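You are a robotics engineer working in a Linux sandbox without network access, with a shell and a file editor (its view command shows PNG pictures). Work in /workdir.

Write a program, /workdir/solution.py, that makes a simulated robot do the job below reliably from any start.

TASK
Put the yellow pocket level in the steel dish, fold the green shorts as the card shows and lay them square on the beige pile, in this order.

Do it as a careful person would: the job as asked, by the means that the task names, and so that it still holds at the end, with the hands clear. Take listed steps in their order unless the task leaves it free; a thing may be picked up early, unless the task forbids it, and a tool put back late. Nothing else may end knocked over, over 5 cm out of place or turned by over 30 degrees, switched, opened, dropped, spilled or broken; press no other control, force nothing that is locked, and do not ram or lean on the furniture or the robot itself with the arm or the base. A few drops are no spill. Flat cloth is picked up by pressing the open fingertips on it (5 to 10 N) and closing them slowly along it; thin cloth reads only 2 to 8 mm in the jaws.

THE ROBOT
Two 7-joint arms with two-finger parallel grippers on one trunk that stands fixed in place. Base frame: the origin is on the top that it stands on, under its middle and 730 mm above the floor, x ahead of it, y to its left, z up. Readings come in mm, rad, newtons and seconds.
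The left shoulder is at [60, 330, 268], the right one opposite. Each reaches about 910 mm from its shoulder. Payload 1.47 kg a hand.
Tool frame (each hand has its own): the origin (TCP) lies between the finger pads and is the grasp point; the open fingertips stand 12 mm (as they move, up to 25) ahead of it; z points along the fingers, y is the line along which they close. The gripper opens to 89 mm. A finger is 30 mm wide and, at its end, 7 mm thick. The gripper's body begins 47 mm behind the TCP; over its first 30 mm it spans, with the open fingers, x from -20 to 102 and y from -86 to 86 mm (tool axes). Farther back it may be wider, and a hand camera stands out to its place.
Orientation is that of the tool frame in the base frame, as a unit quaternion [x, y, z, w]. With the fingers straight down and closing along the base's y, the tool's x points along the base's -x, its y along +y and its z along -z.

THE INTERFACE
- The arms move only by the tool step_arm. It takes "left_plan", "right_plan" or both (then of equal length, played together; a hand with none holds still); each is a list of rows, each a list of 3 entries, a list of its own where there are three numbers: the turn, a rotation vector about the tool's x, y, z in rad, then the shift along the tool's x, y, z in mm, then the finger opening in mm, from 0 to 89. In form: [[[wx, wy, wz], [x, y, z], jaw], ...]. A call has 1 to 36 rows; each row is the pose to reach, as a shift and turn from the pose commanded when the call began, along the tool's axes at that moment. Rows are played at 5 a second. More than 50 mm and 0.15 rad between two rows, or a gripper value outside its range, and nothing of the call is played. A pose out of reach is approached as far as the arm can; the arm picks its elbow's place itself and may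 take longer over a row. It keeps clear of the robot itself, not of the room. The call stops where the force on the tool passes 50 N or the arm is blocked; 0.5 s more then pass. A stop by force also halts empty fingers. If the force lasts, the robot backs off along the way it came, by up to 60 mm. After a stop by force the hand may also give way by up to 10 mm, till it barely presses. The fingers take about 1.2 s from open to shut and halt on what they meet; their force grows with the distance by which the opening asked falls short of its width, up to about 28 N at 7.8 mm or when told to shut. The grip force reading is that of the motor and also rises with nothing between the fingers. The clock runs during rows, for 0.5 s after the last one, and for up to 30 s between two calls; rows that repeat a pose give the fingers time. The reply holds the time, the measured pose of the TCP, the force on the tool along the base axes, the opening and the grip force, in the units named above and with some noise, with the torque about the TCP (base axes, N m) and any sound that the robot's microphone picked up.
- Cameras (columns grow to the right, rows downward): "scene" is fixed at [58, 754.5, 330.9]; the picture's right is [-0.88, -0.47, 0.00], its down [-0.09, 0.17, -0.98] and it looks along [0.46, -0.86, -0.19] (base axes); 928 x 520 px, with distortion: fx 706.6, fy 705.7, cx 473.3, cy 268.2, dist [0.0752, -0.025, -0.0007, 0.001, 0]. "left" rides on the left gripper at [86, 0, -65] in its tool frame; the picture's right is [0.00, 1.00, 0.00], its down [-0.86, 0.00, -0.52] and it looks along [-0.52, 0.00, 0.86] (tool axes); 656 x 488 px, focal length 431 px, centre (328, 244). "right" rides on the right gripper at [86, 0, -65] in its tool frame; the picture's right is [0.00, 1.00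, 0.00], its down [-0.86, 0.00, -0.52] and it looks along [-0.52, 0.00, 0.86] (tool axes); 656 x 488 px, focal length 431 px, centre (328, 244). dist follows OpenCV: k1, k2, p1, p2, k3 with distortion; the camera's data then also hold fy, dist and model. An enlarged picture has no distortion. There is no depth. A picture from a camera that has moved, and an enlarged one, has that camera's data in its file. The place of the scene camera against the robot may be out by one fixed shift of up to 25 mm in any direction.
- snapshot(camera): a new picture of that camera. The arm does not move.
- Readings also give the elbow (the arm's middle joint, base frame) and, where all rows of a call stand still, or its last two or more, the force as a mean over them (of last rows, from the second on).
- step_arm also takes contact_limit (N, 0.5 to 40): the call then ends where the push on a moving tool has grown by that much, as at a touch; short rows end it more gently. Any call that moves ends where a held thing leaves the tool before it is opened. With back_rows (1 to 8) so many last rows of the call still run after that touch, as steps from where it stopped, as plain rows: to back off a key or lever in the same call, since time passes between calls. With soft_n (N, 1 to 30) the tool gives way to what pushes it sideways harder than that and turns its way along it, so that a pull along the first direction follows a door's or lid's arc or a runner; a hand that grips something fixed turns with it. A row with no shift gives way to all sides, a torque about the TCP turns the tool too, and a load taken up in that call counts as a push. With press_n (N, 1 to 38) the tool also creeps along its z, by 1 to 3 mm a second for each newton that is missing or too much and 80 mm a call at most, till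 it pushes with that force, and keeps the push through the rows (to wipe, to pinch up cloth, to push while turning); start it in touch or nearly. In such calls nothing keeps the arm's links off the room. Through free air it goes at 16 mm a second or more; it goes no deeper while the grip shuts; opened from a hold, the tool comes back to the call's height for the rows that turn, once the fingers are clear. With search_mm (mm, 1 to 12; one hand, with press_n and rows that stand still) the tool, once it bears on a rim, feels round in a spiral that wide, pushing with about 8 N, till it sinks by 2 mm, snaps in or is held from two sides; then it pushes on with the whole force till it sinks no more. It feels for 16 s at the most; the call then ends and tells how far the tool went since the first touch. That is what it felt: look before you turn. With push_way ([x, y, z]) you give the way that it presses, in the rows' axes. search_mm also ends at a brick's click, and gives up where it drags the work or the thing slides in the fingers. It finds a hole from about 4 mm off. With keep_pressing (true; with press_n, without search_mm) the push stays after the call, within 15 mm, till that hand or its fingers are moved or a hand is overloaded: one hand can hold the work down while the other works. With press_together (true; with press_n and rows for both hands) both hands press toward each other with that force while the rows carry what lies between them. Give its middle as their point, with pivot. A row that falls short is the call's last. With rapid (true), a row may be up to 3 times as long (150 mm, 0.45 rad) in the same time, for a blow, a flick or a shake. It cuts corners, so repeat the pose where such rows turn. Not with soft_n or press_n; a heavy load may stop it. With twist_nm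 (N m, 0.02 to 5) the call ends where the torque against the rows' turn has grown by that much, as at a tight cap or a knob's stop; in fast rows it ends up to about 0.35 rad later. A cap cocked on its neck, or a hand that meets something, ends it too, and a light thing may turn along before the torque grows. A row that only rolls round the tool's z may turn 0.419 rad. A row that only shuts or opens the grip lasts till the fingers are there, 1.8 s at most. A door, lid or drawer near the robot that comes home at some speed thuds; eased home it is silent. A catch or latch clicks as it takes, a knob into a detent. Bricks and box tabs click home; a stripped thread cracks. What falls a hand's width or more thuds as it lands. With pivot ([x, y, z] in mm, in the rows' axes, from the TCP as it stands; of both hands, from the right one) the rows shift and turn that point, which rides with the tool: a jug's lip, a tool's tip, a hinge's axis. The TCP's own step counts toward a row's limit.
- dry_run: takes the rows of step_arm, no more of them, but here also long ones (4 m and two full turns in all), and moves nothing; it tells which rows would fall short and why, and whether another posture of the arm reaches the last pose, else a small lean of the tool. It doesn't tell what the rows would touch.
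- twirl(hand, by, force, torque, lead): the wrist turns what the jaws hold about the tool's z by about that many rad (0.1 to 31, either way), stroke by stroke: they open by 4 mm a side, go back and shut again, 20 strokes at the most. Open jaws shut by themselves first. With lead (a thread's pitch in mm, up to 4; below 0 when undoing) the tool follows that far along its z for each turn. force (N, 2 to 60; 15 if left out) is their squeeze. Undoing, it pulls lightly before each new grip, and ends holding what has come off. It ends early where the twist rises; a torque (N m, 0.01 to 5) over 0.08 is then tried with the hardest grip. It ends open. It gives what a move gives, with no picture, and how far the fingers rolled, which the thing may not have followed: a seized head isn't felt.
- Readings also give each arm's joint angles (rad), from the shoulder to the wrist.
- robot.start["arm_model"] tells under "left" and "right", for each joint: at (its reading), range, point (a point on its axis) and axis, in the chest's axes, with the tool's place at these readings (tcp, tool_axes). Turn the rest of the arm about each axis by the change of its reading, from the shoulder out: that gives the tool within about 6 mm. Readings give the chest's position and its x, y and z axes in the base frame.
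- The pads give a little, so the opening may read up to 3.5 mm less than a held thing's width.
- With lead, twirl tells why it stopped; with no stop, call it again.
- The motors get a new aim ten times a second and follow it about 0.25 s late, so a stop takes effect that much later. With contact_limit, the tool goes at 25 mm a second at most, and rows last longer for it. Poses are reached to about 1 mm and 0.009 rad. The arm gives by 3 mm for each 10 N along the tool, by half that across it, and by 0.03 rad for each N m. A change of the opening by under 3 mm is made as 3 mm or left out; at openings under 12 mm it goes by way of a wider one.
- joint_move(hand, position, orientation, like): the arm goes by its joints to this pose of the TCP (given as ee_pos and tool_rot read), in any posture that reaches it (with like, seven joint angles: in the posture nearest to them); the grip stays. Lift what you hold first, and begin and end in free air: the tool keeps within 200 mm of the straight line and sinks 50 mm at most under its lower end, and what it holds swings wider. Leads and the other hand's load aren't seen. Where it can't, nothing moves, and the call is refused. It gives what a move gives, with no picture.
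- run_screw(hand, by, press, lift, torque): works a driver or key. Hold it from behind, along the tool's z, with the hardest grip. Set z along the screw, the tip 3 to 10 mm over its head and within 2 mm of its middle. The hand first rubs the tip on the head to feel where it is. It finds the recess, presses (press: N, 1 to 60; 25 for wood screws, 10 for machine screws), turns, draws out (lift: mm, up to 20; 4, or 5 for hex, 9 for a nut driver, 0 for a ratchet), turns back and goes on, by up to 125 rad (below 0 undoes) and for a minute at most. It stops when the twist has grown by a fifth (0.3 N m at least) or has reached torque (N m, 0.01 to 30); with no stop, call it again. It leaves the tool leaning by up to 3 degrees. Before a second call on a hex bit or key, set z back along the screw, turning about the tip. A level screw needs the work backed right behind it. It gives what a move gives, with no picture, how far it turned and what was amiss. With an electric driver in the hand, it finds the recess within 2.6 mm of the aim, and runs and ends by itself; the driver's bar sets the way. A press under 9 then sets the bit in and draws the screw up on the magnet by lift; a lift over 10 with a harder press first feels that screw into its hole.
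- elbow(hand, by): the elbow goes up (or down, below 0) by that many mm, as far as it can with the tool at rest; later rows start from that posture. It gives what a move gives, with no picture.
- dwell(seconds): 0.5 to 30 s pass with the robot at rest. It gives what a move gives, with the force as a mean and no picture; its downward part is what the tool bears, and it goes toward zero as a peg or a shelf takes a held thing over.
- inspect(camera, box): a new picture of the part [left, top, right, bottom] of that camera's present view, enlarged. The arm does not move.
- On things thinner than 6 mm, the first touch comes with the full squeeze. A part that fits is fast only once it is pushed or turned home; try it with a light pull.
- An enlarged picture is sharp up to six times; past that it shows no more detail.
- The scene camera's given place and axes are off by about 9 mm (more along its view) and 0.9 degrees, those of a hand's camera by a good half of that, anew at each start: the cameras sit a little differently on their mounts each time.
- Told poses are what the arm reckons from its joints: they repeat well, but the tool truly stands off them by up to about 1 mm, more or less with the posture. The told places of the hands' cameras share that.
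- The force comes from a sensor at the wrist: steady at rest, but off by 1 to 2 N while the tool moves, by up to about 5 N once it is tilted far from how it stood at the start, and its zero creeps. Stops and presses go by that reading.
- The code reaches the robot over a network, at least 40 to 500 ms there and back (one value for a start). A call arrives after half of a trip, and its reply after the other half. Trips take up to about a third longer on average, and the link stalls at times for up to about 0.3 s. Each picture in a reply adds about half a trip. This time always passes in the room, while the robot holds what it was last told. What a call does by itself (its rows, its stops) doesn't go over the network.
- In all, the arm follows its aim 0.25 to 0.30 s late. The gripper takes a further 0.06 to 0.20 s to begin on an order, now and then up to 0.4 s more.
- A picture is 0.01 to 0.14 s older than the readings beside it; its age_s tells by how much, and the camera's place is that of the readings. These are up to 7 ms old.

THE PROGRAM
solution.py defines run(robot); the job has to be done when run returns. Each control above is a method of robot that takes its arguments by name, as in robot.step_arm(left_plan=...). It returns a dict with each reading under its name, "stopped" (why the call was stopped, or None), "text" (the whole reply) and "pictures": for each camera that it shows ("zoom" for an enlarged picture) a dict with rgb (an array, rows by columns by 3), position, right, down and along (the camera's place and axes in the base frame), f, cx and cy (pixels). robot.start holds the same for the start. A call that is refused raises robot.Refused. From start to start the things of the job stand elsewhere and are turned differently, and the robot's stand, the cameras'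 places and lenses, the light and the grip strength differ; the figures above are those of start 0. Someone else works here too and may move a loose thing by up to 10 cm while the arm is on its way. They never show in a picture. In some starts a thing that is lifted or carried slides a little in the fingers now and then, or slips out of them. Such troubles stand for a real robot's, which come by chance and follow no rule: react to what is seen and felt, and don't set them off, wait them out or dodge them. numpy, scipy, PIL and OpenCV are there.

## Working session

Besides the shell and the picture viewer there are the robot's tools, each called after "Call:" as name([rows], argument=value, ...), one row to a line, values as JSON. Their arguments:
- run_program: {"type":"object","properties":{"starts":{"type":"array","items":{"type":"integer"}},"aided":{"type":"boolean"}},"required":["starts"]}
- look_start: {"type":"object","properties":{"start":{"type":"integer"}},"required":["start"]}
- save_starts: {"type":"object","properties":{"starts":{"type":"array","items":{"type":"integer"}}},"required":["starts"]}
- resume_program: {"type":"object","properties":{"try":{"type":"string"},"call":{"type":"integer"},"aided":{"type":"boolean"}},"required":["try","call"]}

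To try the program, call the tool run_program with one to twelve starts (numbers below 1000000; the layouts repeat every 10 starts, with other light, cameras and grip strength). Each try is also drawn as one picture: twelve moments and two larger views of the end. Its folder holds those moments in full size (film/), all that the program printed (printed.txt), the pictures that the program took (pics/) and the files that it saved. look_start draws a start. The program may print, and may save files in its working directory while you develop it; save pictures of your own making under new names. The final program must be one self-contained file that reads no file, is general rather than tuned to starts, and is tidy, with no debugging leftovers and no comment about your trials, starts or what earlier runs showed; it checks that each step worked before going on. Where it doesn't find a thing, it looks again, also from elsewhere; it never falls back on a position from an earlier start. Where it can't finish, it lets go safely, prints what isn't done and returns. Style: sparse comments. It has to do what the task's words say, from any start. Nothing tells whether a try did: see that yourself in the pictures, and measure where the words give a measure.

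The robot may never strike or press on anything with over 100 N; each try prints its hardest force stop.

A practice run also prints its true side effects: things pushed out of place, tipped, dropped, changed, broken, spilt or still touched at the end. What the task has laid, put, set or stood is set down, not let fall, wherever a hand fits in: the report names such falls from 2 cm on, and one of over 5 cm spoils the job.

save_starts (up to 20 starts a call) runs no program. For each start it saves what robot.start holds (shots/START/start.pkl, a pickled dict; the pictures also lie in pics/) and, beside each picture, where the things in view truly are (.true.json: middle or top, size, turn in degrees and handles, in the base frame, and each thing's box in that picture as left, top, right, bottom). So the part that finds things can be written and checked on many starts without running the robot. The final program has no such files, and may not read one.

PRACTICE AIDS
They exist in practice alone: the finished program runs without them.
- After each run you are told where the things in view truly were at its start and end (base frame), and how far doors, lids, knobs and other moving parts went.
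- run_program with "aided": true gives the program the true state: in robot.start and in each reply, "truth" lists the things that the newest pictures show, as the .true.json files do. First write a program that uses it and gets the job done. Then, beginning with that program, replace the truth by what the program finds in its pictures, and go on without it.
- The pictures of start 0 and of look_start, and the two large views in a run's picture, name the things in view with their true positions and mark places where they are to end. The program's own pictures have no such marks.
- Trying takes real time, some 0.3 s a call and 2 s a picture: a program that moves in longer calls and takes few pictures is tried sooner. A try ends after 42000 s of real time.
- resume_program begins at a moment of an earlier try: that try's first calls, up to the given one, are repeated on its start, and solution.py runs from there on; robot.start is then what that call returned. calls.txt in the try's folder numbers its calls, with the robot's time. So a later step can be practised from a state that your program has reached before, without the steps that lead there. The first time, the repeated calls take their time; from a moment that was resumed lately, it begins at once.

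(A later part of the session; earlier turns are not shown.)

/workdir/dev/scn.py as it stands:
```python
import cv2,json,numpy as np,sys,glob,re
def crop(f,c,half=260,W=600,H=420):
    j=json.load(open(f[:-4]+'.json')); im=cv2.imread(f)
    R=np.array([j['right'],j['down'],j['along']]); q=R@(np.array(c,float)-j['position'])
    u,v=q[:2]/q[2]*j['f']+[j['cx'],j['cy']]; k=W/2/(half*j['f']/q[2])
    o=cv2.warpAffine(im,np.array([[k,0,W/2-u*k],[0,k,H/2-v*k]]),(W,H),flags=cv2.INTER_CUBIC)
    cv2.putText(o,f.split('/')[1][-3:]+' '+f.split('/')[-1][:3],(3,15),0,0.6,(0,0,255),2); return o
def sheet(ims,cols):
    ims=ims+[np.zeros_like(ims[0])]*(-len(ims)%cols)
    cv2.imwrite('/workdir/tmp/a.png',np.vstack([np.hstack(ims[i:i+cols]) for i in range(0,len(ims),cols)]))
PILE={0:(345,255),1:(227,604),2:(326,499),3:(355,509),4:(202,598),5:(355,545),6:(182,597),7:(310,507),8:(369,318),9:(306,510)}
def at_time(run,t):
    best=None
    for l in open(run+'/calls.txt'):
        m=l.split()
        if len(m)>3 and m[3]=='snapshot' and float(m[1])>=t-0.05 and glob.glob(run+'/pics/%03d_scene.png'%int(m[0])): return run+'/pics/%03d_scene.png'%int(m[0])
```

```bash
cd /workdir; cat src/d_arms.py
```

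```text
# The arms

class Chain:
    """One arm's joints and reach."""

    def __init__(self, start, hand):
        model, chest = start["arm_model"][hand], np.array(start["chest position"], float)
        self.side, self.home, self.range = SIDE[hand], np.array(model["at"]), np.array(model["range"])
        self.points = np.array(model["point"]) + chest
        self.axes = np.array([unit(axis) for axis in model["axis"]])
        self.tcp, self.R = np.array(model["tcp"]) + chest, Rot.from_matrix(np.array(model["tool_axes"]).T).as_matrix()
        self.shoulder = self.points[0]

    def forward(self, q):
        R, t = np.eye(3), np.zeros(3)
        for joint, point in zip(Rot.from_rotvec(self.axes * (q - self.home)[:, None]).as_matrix(), self.points):
            t = t + R @ (point - joint @ point)
            R = R @ joint
        return R @ self.tcp + t, R @ self.R

    def bearing(self, p):
        d = np.asarray(p)[..., :2] - self.shoulder[:2]
        return np.degrees(np.arctan2(d[..., 1], d[..., 0]))

    def spin(self, p, heading):
        """About what the last joint reads."""
        return wrap(heading - self.bearing(p))

    def posture(self, p, R):
        """Joint angles with the elbow up."""
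        wrist = p - WRIST * R[:, 2]
        rest = self.side * np.radians([-self.bearing(wrist), 0, 0, 0, 0, 0, self.spin(wrist, split(R)[0])]) + [0, -0.2, 0, 1.7, 0, 1.3, 0]
        low, high = self.range[:, 0] + 0.06, self.range[:, 1] - 0.06
        rest = np.clip(rest, low + 0.01, high - 0.01)

        def miss(q):
            tcp, axes = self.forward(q)
            return np.r_[tcp - p, 300 * Rot.from_matrix(axes.T @ R).as_rotvec(), (q - rest) * [0.5, 0.02, 60, 0.02, 0.1, 0.02, 0.05]]

        return least_squares(miss, rest, bounds=(low, high), max_nfev=60).x

    def excess(self, p, pointing):
        """By how much the wrist would be too far from the shoulder or, below 0, too near to it."""
        d = p - WRIST * pointing - self.shoulder
        along = (d * pointing).sum(-1, keepdims=True)
        far = np.hypot(along[..., 0], norm(d - along * pointing) - WRIST_OFFSET) - WRIST_RANGE[1]
        near = norm(d[..., :2]) - WRIST_OFFSET * np.abs(pointing[..., 2]) - WRIST_RANGE[0] + np.maximum(0, 0.15 * d[..., 2])
        return np.where(far > 0, far, np.minimum(near, 0))

    def leaning(self, p, R):
        """The orientation nearest to R with which the arm reaches p."""
        sign, out = np.sign(self.excess(p, R[:, 2])), p[:2] - self.shoulder[:2]
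        if sign == 0:
            return R
        low, high = 0.0, 62.0
        for _ in range(8):
            mid = (low + high) / 2
            low, high = (mid, high) if sign * self.excess(p, swung(R, out, sign * mid)[:, 2]) > 0 else (low, mid)
        return swung(R, out, sign * high)


def aimed(eye, heading):
    """The tool pose that puts its camera at `eye`, looking straight down."""
    R = tool(heading) @ turn("y", CAMERA_TILT)
    return eye - R @ CAMERA_AT, R


def parking(hand):
    return np.array([300, SIDE[hand] * 440, 400]), tool(0), OPEN


class Arms:
    """Moves in the base frame. A goal maps hands to (position, orientation, jaw); None or nothing keeps what is."""

    def __init__(self, robot):
        self.robot, self.last = robot, robot.start
        self.chain = {hand: Chain(robot.start, hand) for hand in HANDS}
        self.jaw = {hand: min(self.gap(hand), OPEN) for hand in HANDS}
        self.told = {hand: self.measured(hand) for hand in HANDS}
        self.wanted = {hand: self.told[hand][1] for hand in HANDS}
        self.camera_shift = {hand: np.zeros(2) for hand in HANDS}

    def measured(self, hand):
        return np.array(self.last[hand + "_ee_pos"], float), Rot.from_quat(self.last[hand + "_tool_rot"]).as_matrix()

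    def pos(self, hand):
        return self.told[hand][0].copy()

    def gap(self, hand):
        return float(self.last[hand + "_finger_gap"])

    def force(self, hand):
        return np.array(self.last[hand + "_force"], float)

    def holds(self, hand):
        return self.jaw[hand] == 0 and self.gap(hand) > 1.5

    def look(self, hand):
        return View(self.robot.snapshot(camera=hand)["pictures"][hand], self.camera_shift[hand])

    def plans(self, poses):
        plans = {}
        for hand, rows in poses.items():
            p0, R0 = self.told[hand]
            plans[hand + "_plan"] = [[Rot.from_matrix(R0.T @ R).as_rotvec().tolist(), (R0.T @ (p - p0)).tolist(), float(jaw)] for p, R, jaw in rows]
        return plans

    def play(self, poses, **options):
        """Plays rows of (position, orientation, jaw) and tells whether they were all reached."""
        for i in range(0, max(map(len, poses.values())), 36):
            part = {hand: rows[i:i + 36] for hand, rows in poses.items()}
            self.last = self.robot.step_arm(**self.plans(part), **options)
            reached = not self.last["stopped"] and "out of reach" not in self.last["text"]
            if not reached: log("   !!", self.last["stopped"], *[l for l in self.last["text"].split("\n") if "reach" in l][:3])  #dev
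            for hand, rows in part.items():
                p, R, self.jaw[hand] = rows[-1]
                self.told[hand] = (p, R) if reached and "press_n" not in options else self.measured(hand)
            if not reached:
                return False
        return True

    def leg(self, hand, start, end, count):
        """Rows between two poses, turning the way round that the last joint allows."""
        chain, rows = self.chain[hand], []
        ends = []
        for p, R, jaw in (start, end):
            heading, swing = split(R)
            wrist = p - WRIST * R[:, 2]
            ends.append(np.r_[p, chain.bearing(wrist) + chain.spin(wrist, heading), swing, jaw])
        for v in np.linspace(*ends, count + 1):
            rows.append((v[:3], chain.leaning(v[:3], Rot.from_rotvec(v[4:7]).as_matrix() @ tool(v[3])), v[7]))
        return rows

    def route(self, goals, step, most_turn):
        """The rows that lead through the goals, and the orientations asked for at the end."""
        hands = sorted({hand for goal in goals for hand in goal})
        asked = {hand: (self.pos(hand), self.wanted[hand], self.jaw[hand]) for hand in hands}
        now, poses = {}, {hand: [] for hand in hands}
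        for hand, (p, R, jaw) in asked.items():
            astray = Rot.from_matrix(self.told[hand][1].T @ self.chain[hand].leaning(p, R)).magnitude() > 0.012
            now[hand] = (p, self.told[hand][1] if astray else R, jaw)
        for goal in goals:
            asked = {hand: [old if new is None else np.array(new, float) for old, new in zip(asked[hand], (*goal.get(hand, ()), None, None, None))]
                     for hand in hands}
            asked = {h: (np.array([*v[0][:2], max(v[0][2], -99 if most_turn == 0.5 else ghost_floor(self, h))]), *v[1:]) for h, v in asked.items()}  #dev
            count = max(1, int(np.ceil(max(norm(asked[hand][0] - now[hand][0]) for hand in hands) / step)))
            for _ in range(12):
                legs = {hand: self.leg(hand, now[hand], asked[hand], count) for hand in hands}
                worst = max(Rot.from_matrix(a[1].T @ b[1]).magnitude() for rows in legs.values() for a, b in zip(rows, rows[1:]))
                if worst <= most_turn:
                    break
                count = min(int(np.ceil(count * worst / most_turn)), 100)
            for hand in hands:
                poses[hand] += legs[hand][1:]
            now = asked
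        return poses, {hand: asked[hand][1] for hand in hands}

    def go(self, *goals, step=48.0, hold=0, **options):
        poses, asked = self.route(goals, step, 0.38 if options.get("rapid") else 0.135)
        self.wanted.update(asked)
        return self.play({hand: rows + rows[-1:] * hold for hand, rows in poses.items()}, **options)

    def lower(self, hand, z, limit):
        """Goes down to a height, or till a touch is felt twice at the same place."""
        free = self.force(hand)[2]
        for _ in range(5):
            before = self.pos(hand)[2]
            if self.go({hand: (at(self.pos(hand), z),)}, contact_limit=limit):
                return
            if not self.last["stopped"]:
                break
            if before - self.pos(hand)[2] < 3:
                return
        # Close to its own shoulder the arm only gets down in plain rows.
        while self.pos(hand)[2] > z + 1 and self.force(hand)[2] < free + limit / 2:
            if not self.go({hand: (at(self.pos(hand), max(z, self.pos(hand)[2] - 6)),)}, hold=1):
                return

    def reaches(self, *goals):
        poses = self.route(goals, 130, 0.5)[0]
        try:
            text = self.robot.dry_run(**self.plans({hand: rows[:36] for hand, rows in poses.items()}))["text"]
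        except self.robot.Refused:
            return True
        if "short" in text: log("   ??", text.replace("\n", " / ")[:330])  #dev
        return "short" not in text

    def ready_for(self, *goals):
        """Whether the hands can go on through the goals, if need be after a change of posture."""
        if self.reaches(*goals):
            return True
        for hand in goals[0]:
            self.jump(hand, self.pos(hand), self.wanted[hand])
        return self.reaches(*goals)

    def swing(self, hand, p, R):
        """Goes by the joints and tells whether the arm has ended in its usual posture."""
        lean = self.chain[hand].leaning(p, R)
        usual = self.chain[hand].posture(p, lean)
        self.last = self.robot.joint_move(hand=hand, position=p.tolist(), orientation=Rot.from_matrix(lean).as_quat().tolist(), like=usual.tolist())
        self.told[hand], self.wanted[hand] = self.measured(hand), R
        if np.abs(usual - self.last[hand + "_joint angles"])[:5].max() > 0.5: log("   !! posture", hand, np.degrees(usual).round(), np.degrees(self.last[hand + "_joint angles"]).round())  #dev
        return np.abs(usual - self.last[hand + "_joint angles"])[:5].max() < 1.0

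    def jump(self, hand, p, R):
        with suppress(self.robot.Refused):
            if not self.swing(hand, p, R):
                self.swing(hand, *parking(hand)[:2])
                self.swing(hand, p, R)
        if norm(self.pos(hand) - p) >= 10: log("   !! refused jump", hand, p)  #dev
        return norm(self.pos(hand) - p) < 10

    def away(self, hand, p, R, distance, by):
        return norm(self.pos(hand) - p) > distance or Rot.from_matrix(self.wanted[hand].T @ R).magnitude() > by

    def travel(self, goal):
        """Takes empty hands to their goals; long ways lead over a safe height and end in a fresh posture."""
        far = [hand for hand, (p, R, _) in goal.items() if self.away(hand, p, R, 130, 0.6)]
        heights = {hand: SAFE if hand in far else p[2] for hand, (p, _, _) in goal.items()}
        rise = {hand: (at(self.pos(hand), z), None, goal[hand][2]) for hand, z in heights.items() if self.pos(hand)[2] < min(z, SAFE) - 20}
        if rise:
            self.go(rise, step=100, hold=1, rapid=True)
        across = {hand: (at(goal[hand][0], max(goal[hand][0][2], SAFE)), goal[hand][1]) for hand in far}
        for _ in range(2):
            across = {hand: pose for hand, pose in across.items() if self.pos(hand)[2] < 110 or not self.jump(hand, *pose)}
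        if across and not self.go(across):
            raise Trouble("a hand can't get to its place")
        rest = {hand: (p, R, jaw) for hand, (p, R, jaw) in goal.items() if self.away(hand, p, R, 4, 0.02) or jaw != self.jaw[hand]}
        if rest and not self.go(rest, step=100, hold=1, rapid=True):
            raise Trouble("a hand can't get to its place")
        log("   q", *[(h[0], np.degrees(self.last[h + "_joint angles"]).round().astype(int).tolist()) for h in goal if abs(self.pos(h)[2] - 400) > 2])  #dev
```

```bash
cd /workdir; cat src/e_site.py src/z_dev.py src/variants.py; cat tmp/v32.py; ls runs | tail -30
```

```text
# Room to work

# In a frame of its own: the hands' stations as (x, y, z, heading), the table that the cloth sweeps, and the next grips.
Lay = namedtuple("Lay", "stations cloth then")


def both(x, span, z):
    return {"left": (x, span / 2, z, -90), "right": (x, -span / 2, z, 90)}


def trail_lay(hand):
    s = SIDE[hand]
    stations = [{hand: (0, s * y, z, -s * 90)} for y, z in ((-280, 625), (60, 510), (330, 300))]
    return Lay(stations, [(-50, -s * 200), (50, -s * 200), (110, s * 150), (0, s * 300), (-110, s * 150)],
               {**stations[-1], OTHER[hand]: (0, -s * 90, 30, s * 90)})


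def diagonal_lay(hand, span=480):
    s = SIDE[hand]
    stations = [both(-295, span, 520), both(-385, min(span, 450), 500), both(-55, span, 260), both(0, span, 75)]
    return Lay(stations, [(20, s * 260), (-370, s * 190), (-260, -s * 30), (-120, -s * 240), (20, -s * 260)],
               {**stations[-1], hand: (-300, s * 150, 30, 0)})


def hem_lay(span=480):
    stations = [both(260, span, 540), both(450, span, 490), both(230, span, 380), both(115, min(span, 400), 235), both(80, min(span, 350), 90)]
    return Lay(stations, [(470, 190), (250, 240), (60, 200), (60, -200), (250, -240), (470, -190)], both(425, 310, 30))


def waist_lay(span=315):
    stations = [both(-250, span, 560), both(-460, span, 505), both(-445, span, 478), both(0, span, 34)]
    return Lay(stations, [(30, 178), (-200, 240), (-410, 245), (-435, 0), (-410, -245), (-200, -240), (30, -178)],
               {"left": (-415, -25, 30, 0), "right": (-8, 0, 30, 180)})


def loose_lay(hands):
    stations = [{hand: (x, SIDE[hand] * 130 * (len(hands) - 1), z, -SIDE[hand] * 90) for hand in hands} for x, z in ((-300, 420), (-100, 80))]
    return Lay(stations, waist_lay().cloth, {})


def centre_lay(span=430):
    ramp = V.get("ramp", 100)  #dev
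    stations = [{"left": (-span / 2, y, z, 0), "right": (span / 2, y, z - drop, 180)}
                for y, z, drop in ((-150, 380, 60), (-250 - ramp, 345, 80), (-240, 285, 80), (0, 34, 0))]
    return Lay(stations, [(-240, 20), (-220, -240 - ramp), (40, -240 - ramp), (250, -240), (250, 20)],
               {"left": (-18, -6, 30, 90), "right": (-25, -190, 30, 90)})


def on_fold(right, x, z):
    """The hands' places on the second fold, with the right one at `right` from the left one."""
    return {hand: (*(FOLD_GRIP + [x, 0] + offset), PILE_TOP + z, 90) for hand, offset in zip(HANDS, (0, right))}


def half_lay(right):
    """Ends with the shorts on the outline FOLDED."""
    stations = [on_fold(right, x, z) for x, z in ((200, 325), (272, 300), (262, 268), (25, 62), (0, HOLD))]
    return Lay(stations, [*FOLDED, (280, -190), (280, 0)], {})


def over(value, limit, scale):
    return (np.maximum(value - limit, 0) / scale) ** 2


def filled(polygon, step=60):
    hull = cv2.convexHull(np.float32(polygon))[:, 0]
    grid = grid_about(middle(hull), 420, step).reshape(-1, 2)
    return np.vstack([hull, resampled(hull, step), grid[inside(hull, grid)]])


def turned(vectors, yaws):
    c, s = np.cos(np.radians(yaws)), np.sin(np.radians(yaws))
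    return np.stack([c * vectors[..., 0] - s * vectors[..., 1], s * vectors[..., 0] + c * vectors[..., 1]], -1)


def placed(origins, yaws, local):
    """Local points in each of many frames."""
    return origins[:, None] + turned(np.atleast_2d(local), yaws[:, None])


def dragged(yaws, start, end, steps=5):
    """Origins and directions of the folded shorts as they trail behind the left hand."""
    lever, shift = FOLD_GRIP - DRAG_CENTRE, (end - start) / steps
    pivot = lever / (lever @ lever + DRAG_GYRATION ** 2)
    track = [(start - turned(FOLD_GRIP, yaws), yaws)]
    for k in range(1, steps + 1):
        arm = turned(pivot, yaws)
        yaws = yaws + np.degrees(arm[:, 0] * shift[:, 1] - arm[:, 1] * shift[:, 0])
        track.append((start + k * shift - turned(FOLD_GRIP, yaws), yaws))
    return track


def ranked(origins, yaws, cost, count=6):
    """The numbers of the cheapest frames that differ from each other."""
    for _ in range(count):
        best = np.argmin(cost)
        log("   place", origins[best], "%.0f" % yaws[best], "cost %.1f" % cost.min())  #dev
        yield best
        cost = np.where((norm(origins - origins[best]) < 35) & (np.abs(yaws - yaws[best]) < 12), np.inf, cost)


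class Site:
    """What stands on the table, and what it costs to bring cloth or hands near it."""

    def __init__(self, chain, card, dish, pile):
        self.chain, self.card, self.dish, self.pile = chain, card, dish, pile

    def off_pile(self, points):
        low, high = FOLDED.min(0), FOLDED.max(0)
        return Frame(self.pile.out((low + high) / 2), self.pile.yaw).beyond(points, high - low)

    def floor(self, xy):
        return PILE_TOP if self.off_pile(xy) < 30 else DISH[2] if self.dish.beyond(xy, DISH) < 35 else 0.0

    def clear(self, xy):
        """Whether a hand can go down there."""
        return (xy[0] < WORK_DEPTH + 45 and self.card.beyond(xy, CARD) > 35 and self.dish.beyond(xy, DISH) > 25 and norm(xy) > 115
                and all(norm(xy - chain.shoulder[:2]) > 125 for chain in self.chain.values()))

    def hindrance(self, points, mind_pile=True):
        cost = over(-self.card.beyond(points, CARD), -15, 8) + over(points[..., 0], WORK_DEPTH + 70, 10)
        cost += over(-self.dish.beyond(points, DISH), -15, 25) + mind_pile * over(-self.off_pile(points), 0, 50)
        cost += over(-points[..., 1], max(370, 70 - self.dish.origin[1]), 25)
        for post in (np.zeros(2), *(chain.shoulder[:2] for chain in self.chain.values())):
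            cost += over(-norm(points - post), -70, 20) + over(-norm(points - post), -150, 120)
        return cost.max(-1) + 3 * cost.mean(-1)

    def effort(self, origins, yaws, station, tight=False):
        aloof, apart, tilt, care = (150, 0, V.get("lean", 36), 0.08) if tight else (235, 175, 18, 1)
        places = {hand: placed(origins, yaws, entry)[:, 0] for hand, entry in station.items()}
        cost = np.zeros(len(origins))
        for hand, (_, _, z, heading) in station.items():
            chain, xy = self.chain[hand], places[hand]
            out = xy - chain.shoulder[:2]
            reach = norm(out) + 1e-6
            p = np.c_[xy, np.full(len(xy), z)]
            upright = chain.excess(p, DOWN)
            lean = np.sign(upright) * np.radians(tilt + z / 25)
            leaning = chain.excess(p, np.c_[out * (np.sin(lean) / reach)[:, None], -np.cos(lean)])
            cost += care * over(np.abs(upright), 0, 25 + z / 5)
            cost += over(leaning * np.sign(upright), 0, 6)
            cost += over(xy[:, 0], WORK_DEPTH, 5) + over(-xy[:, 0], -60, 6) + over(-reach, -140, 6)
            cost += over(-norm(xy), -130, 6) + over(-norm(xy - self.chain[OTHER[hand]].shoulder[:2]), -aloof, 10)
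            cost += over(np.abs(yaws + heading - chain.bearing(xy)), 160, 2)
            if z < SAFE:
                cost += over(-self.card.beyond(xy, CARD), -75, 6)
            if z < 40:
                cost += over(-self.dish.beyond(xy, DISH), -70, 8) + over(-self.off_pile(xy), -45, 15)
            for other, room in ((self.chain[OTHER[hand]].shoulder[:2], 120), (places.get(OTHER[hand]), apart)):
                if other is not None:
                    other = other - chain.shoulder[:2]
                    nearest = np.clip((other * out).sum(1) / reach ** 2, 0, 1)[:, None] * out
                    cost += over(-norm(other - nearest), -room, 6)
        return cost

    def strain(self, hand, xy, heading=None):
        """The effort of one grip on the table."""
        heading = self.chain[hand].bearing(xy) if heading is None else heading
        return self.effort(xy[None], np.zeros(1), {hand: (0, 0, 50, heading)})[0]

    def cost(self, lay, origins, yaws):
        return (sum(self.effort(origins, yaws, station) for station in (*lay.stations, lay.then))
                + self.hindrance(placed(origins, yaws, filled(lay.cloth))))

    def places(self, lay):
        """Frames in which a lay has room, the best first."""
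        x, y, yaws = np.mgrid[20:WORK_DEPTH + 1:15, -480:400:15, -48:49:8].reshape(3, -1)
        origins = np.c_[x, y]
        keep = np.argsort(sum(self.effort(origins, yaws, station) for station in (lay.then, lay.stations[1], lay.stations[-1])))[:5000]
        origins, yaws = origins[keep], yaws[keep]
        return (Frame(origins[i], yaws[i]) for i in ranked(origins, yaws, self.cost(lay, origins, yaws) + (yaws / 40) ** 2))

    def tracks(self, lay):
        """Ways from where the last fold can be laid down to the top of the pile, the best first.

        Each is two lists of frames: both hands draw the shorts through the first, the left hand alone through the second.
        """
        rng, count = np.random.default_rng(0), 15000
        end, pulls = self.pile.out(FOLD_GRIP), np.radians(self.pile.yaw + rng.uniform(105, 165, count))
        lengths = rng.uniform(20, 280, count) * (rng.random(count) < 0.6)
        alone = dragged(np.full(count, self.pile.yaw), np.tile(end, (count, 1)), end - lengths[:, None] * np.c_[np.cos(pulls), np.sin(pulls)])[::-1]
        origins, yaws = alone[0]
        shifts = rng.uniform([0, -260, -20], [170, 0, 20], (count, 3)) * rng.uniform(0.1, 1, (count, 1)) * (rng.random((count, 1)) < 0.85)
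        together = [(origins + part * turned(shifts[:, :2], yaws), yaws + part * shifts[:, 2]) for part in np.linspace(1, 0, 5)]
        forced = dragged(together[0][1], *(placed(*together[i], FOLD_GRIP)[:, 0] for i in (0, -1)))[-1][1] - yaws
        cost = sum(self.effort(*together[0], station, True) for station in lay.stations)
        cost += sum(self.effort(*state, lay.stations[-1], True) for state in together[2::2])
        cost += np.max([self.hindrance(placed(*state, filled(lay.cloth)), False) for state in together[::2] + alone[3:4]], axis=0)
        cost += (forced / V.get("forced", 10)) ** 2 + ((yaws - self.pile.yaw) / 6) ** 2 + (norm(shifts) + 2 * lengths) / 60 + (lengths > 0)
        for i in ranked(*together[0], cost):
            log("   track forced %.0f alone %.0f" % (forced[i], lengths[i]), "shift", shifts[i])  #dev
            yield [[Frame(origins[i], yaws[i]) for origins, yaws in part] for part in (together, alone)]


# ---- development overlay
import time, builtins, traceback
np.set_printoptions(precision=1, suppress=True, linewidth=220)
GHOST = False
ATTEMPTS = 2
LIMIT = 4300
V = {}
T0 = time.time()
_log = open("log.txt", "w")
STATE = {"n": 0, "ghost": None, "truth": None, "slid": False}

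def log(*a):
    builtins.print(*a, file=_log, flush=True)

def fs(f):
    return "None" if f is None else "(%.0f,%.0f,%.1f)" % (*f.origin, f.yaw)

def note(job, tag):
    A = job.arms
    log("  ", tag, "t=%.1f real=%.0f" % (A.last["time_s"], time.time() - T0), *["| %s %s g%.1f F%s" % (h[0], A.measured(h)[0].round().astype(int).tolist(), A.gap(h), A.force(h).round(1).tolist()) for h in HANDS if A.jaw[h] < 88 or tag == "touch" and A.pos(h)[2] < 100])

def tr(job, *names):
    for t in STATE["truth"] or []:
        if any(n in t["name"] for n in names):
            log("      T", t["name"][:12], *["%s=%s" % (k, str(t[k]).replace(".0", "").replace(" ", "")) for k in ("centre", "top", "yaw", "own_corners", "top_z", "lies_open") if k in t])

def _look(self, hand):
    r = self.robot.snapshot(camera=hand)
    STATE["truth"] = r.get("truth")
    return View(r["pictures"][hand], self.camera_shift[hand])
Arms.look = _look

def keep(job, tag, outline, *marks, z=6):
    STATE["n"] += 1
    v = job.view
    c = v.on_level(np.array([v.c]), z)[0]
    half, mm = (260, 0.8) if tag == "F" else (360, 1.1)
    s = np.arange(half, -half, -mm)
    U, W = np.meshgrid(s, s, indexing="ij")
    px = v.pixel(np.dstack([c[0] + U, c[1] + W, np.full_like(U, z)])).astype(np.float32)
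    im = cv2.remap(v.rgb, px[..., 0], px[..., 1], cv2.INTER_LINEAR)[:, :, ::-1].copy()
    for m, col in zip(marks, ((255, 80, 0), (0, 0, 255))):
        cv2.polylines(im, [((half - (m - c))[:, ::-1] / mm).round().astype(np.int32)], True, col, 1)
    cv2.imwrite("k%02d%s.png" % (STATE["n"], tag), im)
    log("== k%02d%s t=%.1f real=%.0f area %.0f" % (STATE["n"], tag, job.arms.last["time_s"], time.time() - T0, area(outline)))
    tr(job, "green", *(["beige"] if tag == "F" else []))
    if time.time() - T0 > LIMIT and tag in "AHT":
        raise Trouble("time limit")

def glance(job):
    if not GHOST:
        STATE["truth"] = job.arms.robot.snapshot(camera="scene").get("truth"); tr(job, "green")

def pressing(press):
    return {} if GHOST else {"press_n": press}

def ghost_floor(arms, hand):
    return 125 if GHOST and STATE.get("cloth") else -99

def ghost(job, kind, frame, side=1):
    if not GHOST: return
    P = {"T": [(0, -side * 130), (90, side * 30), (90, side * 300), (-90, side * 300), (-90, side * 30)],
         "B": [(20, side * 260), (-150, side * 240), (-320, side * 158), (-230, -side * 30), (-100, -side * 60), (-100, -side * 240), (20, -side * 260)],
         "H": [(445, 175), (220, 235), (0, 180), (0, -180), (220, -235), (445, -175)],
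         "C": [(25, 178), (-200, 240), (-410, 245), (-435, 35), (-230, 0), (-435, -35), (-410, -245), (-200, -240), (25, -178)],
         "D": [(-240, 20), (-250, -250), (0, -232), (250, -160), (250, 20)], "F": FOLDED}[kind]
    P = resampled(frame.out(np.array(P, float)))
    STATE["ghost"] = P if area(P) > 0 else P[::-1]

def ghost_outline(job, outline):
    STATE["cloth"] = True
    return STATE["ghost"] if GHOST and STATE["ghost"] is not None else outline

def ghost_hems(hems, after=False):
    return np.array([[-455., 8 if after else 35], [-450, -8 if after else -35]]) if GHOST else hems

def experiments(job, frame, outline):
    site, A = job.site, job.arms
    z = PILE_TOP + 12
    glance(job)
    def pose(spot, h, heading, jaw, toward=90, tilt=0):
        R = swung(tool(frame.yaw + heading), way(frame.yaw + toward), tilt)
        return {"left": (at(frame.out(spot), PILE_TOP + h) - fingertips(jaw) * R[:, 2], R, jaw)}
    local = frame.into(outline)
    for kind in V.get("after", "p"):
        job.hover({"left": Grip(frame.out([200, -100]), frame.yaw, 20)}, 140)
        if kind == "p":
            tip = local[np.argmax(local @ way(-25))]
            for spot, heading, jaw in ((tip + [-16, 16], 0, 30), ([14, -235], 0, 50), ([16, -36], 0, 40), ([246, -30], 0, 40), ([140, -265], 0, 40)):
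                log("PAT", spot)
                A.go(pose(spot, 70, heading, jaw), pose(spot, 25, heading, jaw), pose(spot, V.get("ph", 12), heading, jaw), hold=2)
                note(job, "pat"); A.go(pose(spot, 70, heading, jaw)); glance(job)
        frame, outline = job.folded_pose(frame, z)

def setup(robot):
    V.update(variant(robot))
    log("variant", V)
    if GHOST:
        Arms.holds = lambda self, hand: self.jaw[hand] == 0
    inner = Job.fold
    def fold(self):
        try: return inner(self)
        except (Trouble, robot.Refused) as e: log("END", e); raise
        except Exception: log(traceback.format_exc()); raise
    Job.fold = fold

VARIANT = {(370.4, -392.3, 333.8, 462.9, -9.7, 261.0): {'ph': 12}, (375.8, -110.6, 298.5, 417.3, 200.6, 285.2): {'ph': 12}, (426.6, -179.8, 280.0, 375.4, 110.9, 346.9): {'ph': 8, 'rin': 34}, (364.5, -142.8, 341.9, 426.4, 179.0, 310.1): {'ph': 12}, (366.3, -139.2, 310.0, 361.8, 150.2, 360.5): {'ph': 12}, (358.5, -157.5, 361.1, 436.2, 154.8, 299.8): {'ph': 8}, (374.2, -117.5, 312.2, 401.5, 230.4, 306.4): {'ph': 12}, (354.2, -167.2, 339.8, 376.6, 105.8, 340.2): {'ph': 8, 'rin': 34}, (336.5, -318.1, 361.1, 461.0, 35.3, 234.9): {'ph': 16}, (379.8, -263.8, 359.3, 450.3, 106.7, 258.7): {'ph': 12}, (433.4, -162.3, 266.9, 461.1, 202.6, 311.4): {'lean': 20, 'forced': 14, 'ph': 12}, (438.0, -150.7, 263.8, 352.6, 170.5, 323.8): {'ph': 8, 'rin': 34}}
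def variant(robot):
    p = np.r_[robot.start['right_ee_pos'], robot.start['left_ee_pos']]
    k = min(VARIANT, key=lambda k: np.linalg.norm(p - k))
    return VARIANT[k] if np.linalg.norm(p - k) < 3 else {}
import sys; sys.path.insert(0,'/workdir/dev'); from mkvar import make
make({160:dict(ph=12),161:dict(ph=12),162:dict(ph=8,rin=34),163:dict(ph=12),164:dict(ph=12),165:dict(ph=8),166:dict(ph=12),167:dict(ph=8,rin=34),168:dict(ph=16),169:dict(ph=12),
175:dict(lean=20,forced=14,ph=12),176:dict(ph=8,rin=34)})
031_start0
033_start160
033_start161
033_start162
033_start163
033_start164
033_start165
033_start166
033_start167
033_start169
034_start160
035_start161
035_start163
035_start164
035_start165
035_start166
035_start167
035_start169
036_start160
036_start161
036_start162
036_start163
036_start164
036_start165
036_start166
036_start167
036_start168
036_start169
036_start175
036_start176
```

```bash
cd /workdir; for d in runs/036_*; do echo $d $(ls $d | grep '^k'); done; cat dev/mont.py; cat tmp/s2.py; python3 dev/mont.py 4 480 runs/036_*/k*D.png
```

```text
runs/036_start160 k01A.png k02T.png k03B.png k04H.png k05C.png k06D.png k07F.png k08F.png
runs/036_start161 k01A.png k02T.png k03B.png k04H.png k05C.png k06D.png k07F.png k08F.png
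runs/036_start162 k01A.png k02T.png k03B.png k04H.png k05C.png k06D.png k07F.png k08F.png
runs/036_start163 k01A.png k02T.png k03B.png k04H.png k05C.png k06D.png k07F.png k08F.png
runs/036_start164 k01A.png k02T.png k03B.png k04H.png k05T.png k06B.png k07H.png k08A.png
runs/036_start165 k01A.png k02T.png k03B.png k04H.png k05C.png k06D.png k07F.png k08F.png
runs/036_start166 k01A.png k02T.png k03B.png k04H.png k05C.png k06D.png k07F.png k08F.png
runs/036_start167 k01A.png k02T.png k03B.png k04H.png k05C.png k06D.png k07F.png k08F.png
runs/036_start168 k01A.png k02T.png k03B.png k04T.png k05B.png k06H.png k07C.png k08D.png k09F.png k10F.png
runs/036_start169 k01A.png k02T.png k03B.png k04H.png k05C.png k06D.png k07F.png k08A.png
runs/036_start175 k01A.png k02T.png k03B.png k04H.png k05C.png k06D.png k07F.png k08F.png
runs/036_start176 k01A.png k02T.png k03B.png k04H.png k05C.png k06D.png k07F.png k08F.png
import sys,cv2,numpy as np,os
def mont(files,out,cols=3,w=656):
    ims=[]
    for f in files:
        i=cv2.imread(f) if f!='-' else np.zeros((100,100,3),np.uint8)
        i=cv2.resize(i,(w,int(i.shape[0]*w/i.shape[1])),interpolation=cv2.INTER_AREA)
        p=f.split('/')
        cv2.putText(i,(p[1].replace('start','') if len(p)>2 else '')+' '+p[-1][:-4],(4,14),0,0.5,(0,0,255),2)
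        ims.append(i)
    h=max(i.shape[0] for i in ims)
    ims=[cv2.copyMakeBorder(i,0,h-i.shape[0],0,0,0) for i in ims]
    while len(ims)%cols: ims.append(np.zeros_like(ims[0]))
    cv2.imwrite(out,np.vstack([np.hstack(ims[k:k+cols]) for k in range(0,len(ims),cols)]))
if __name__=='__main__':
    mont(sys.argv[3:],'/workdir/tmp/a.png',int(sys.argv[1]),int(sys.argv[2]))
exec(open('/workdir/dev/scn.py').read())
ims=[]
for s in (160,161,162,163,165,166,168,176):
    run=f'runs/036_start{s}'
    ims.append(crop(sorted(glob.glob(run+'/pics/*scene.png'))[-1],(*PILE[s%10],45),210,640,330))
sheet(ims,3)
```

View /workdir/tmp/a.png

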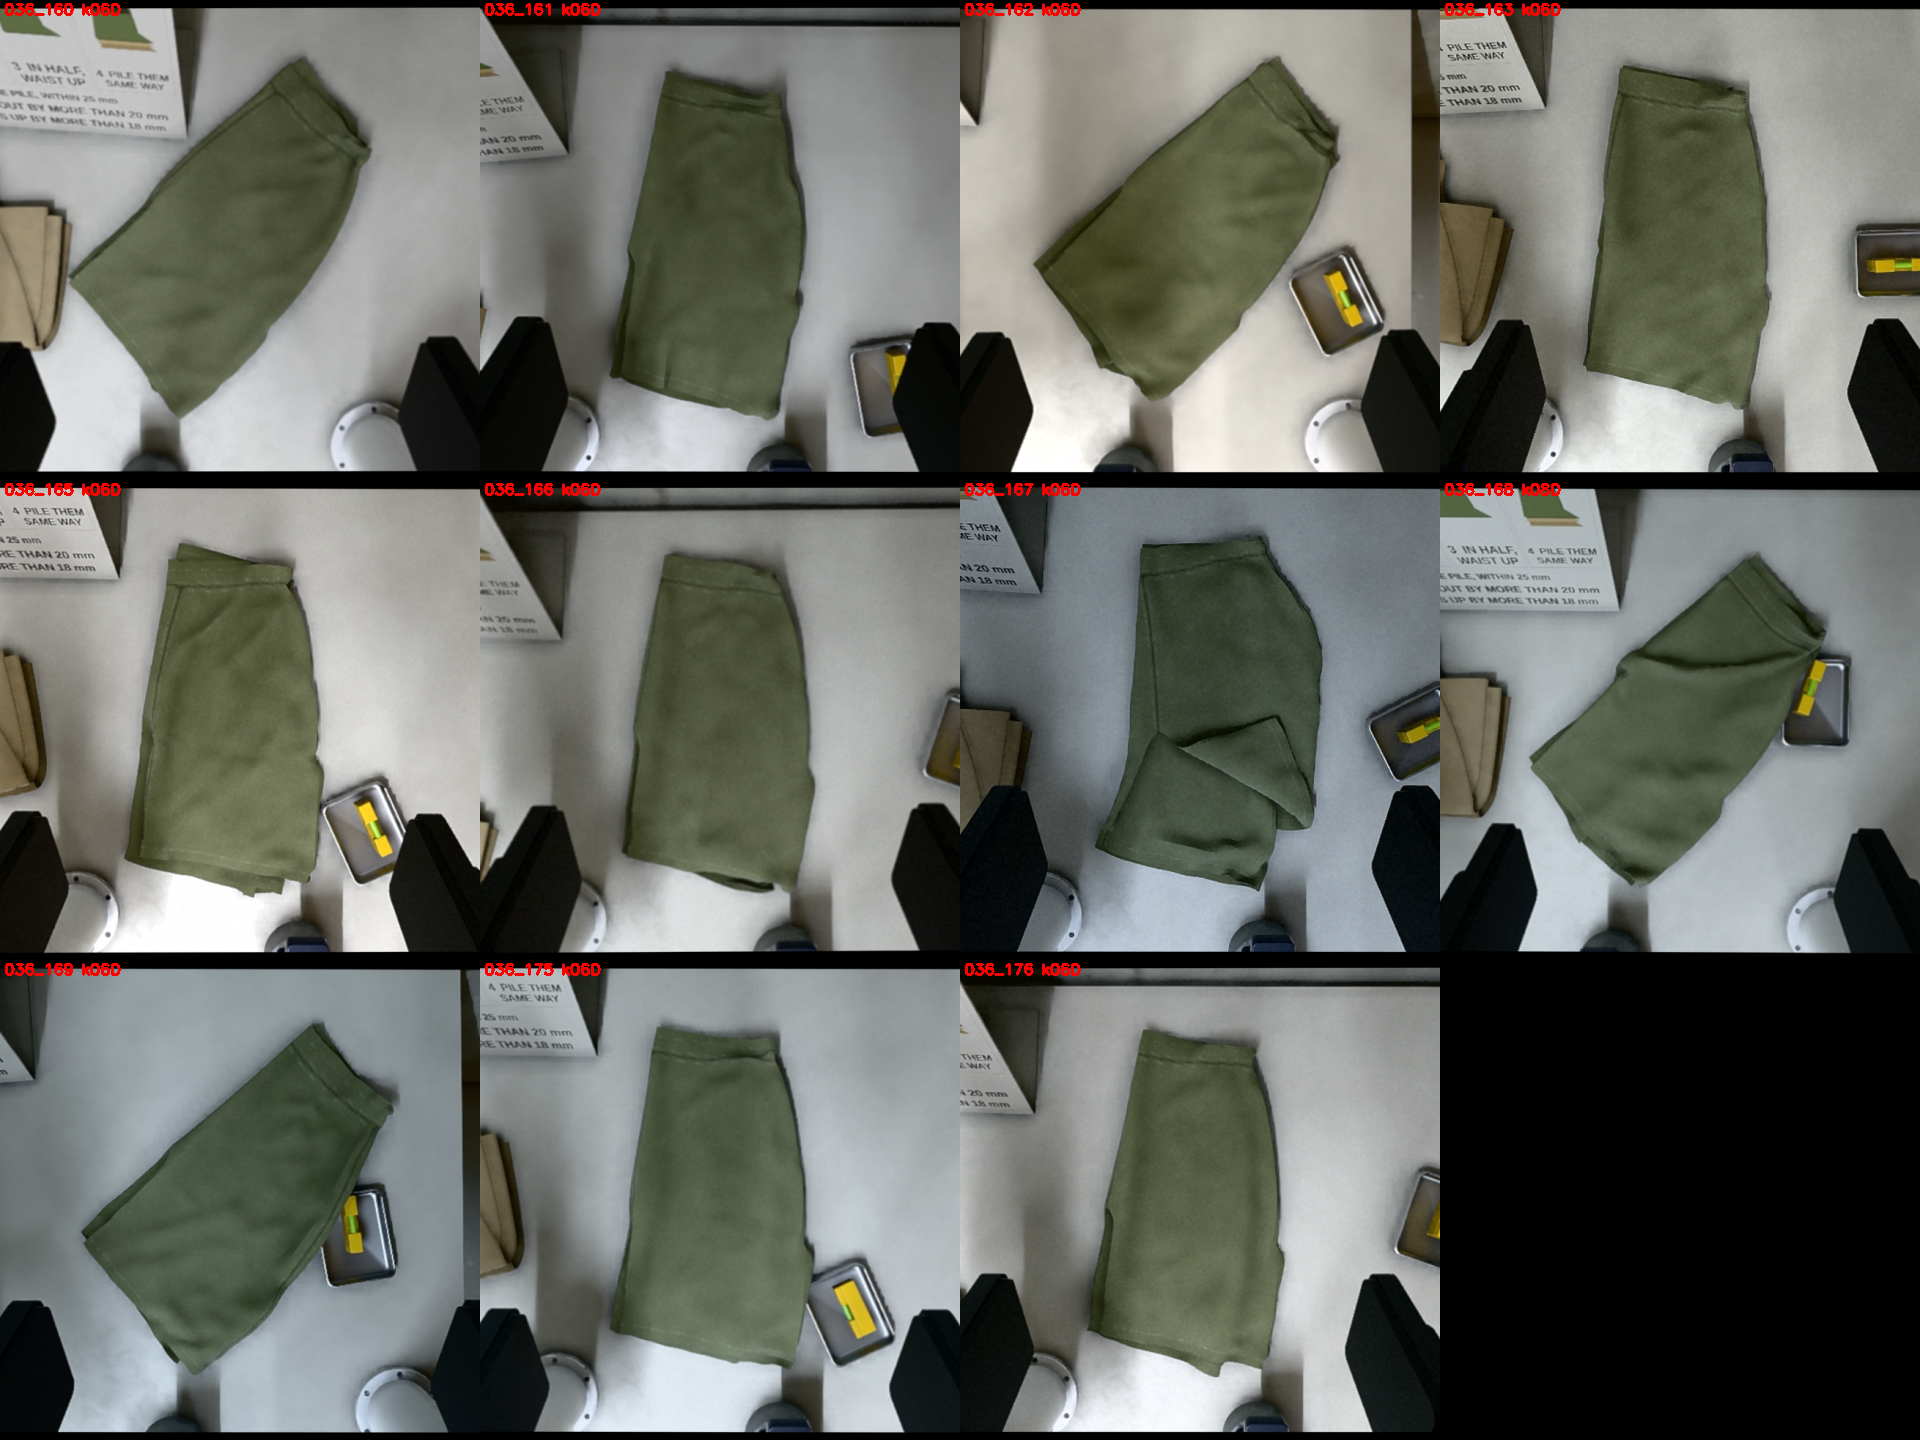

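```bash
cd /workdir; python3 dev/mont.py 4 480 runs/036_*/k*C.png; cp tmp/a.png tmp/b.png; python3 dev/mont.py 4 480 runs/036_start1{60,61,62,63,65,66,67}/k08F.png runs/036_start168/k10F.png runs/036_start169/k07F.png runs/036_start17{5,6}/k08F.png; cp tmp/a.png tmp/c.png; python3 dev/mont.py 4 480 runs/036_*/k0[467]H.png
```

```text
(no output)
```

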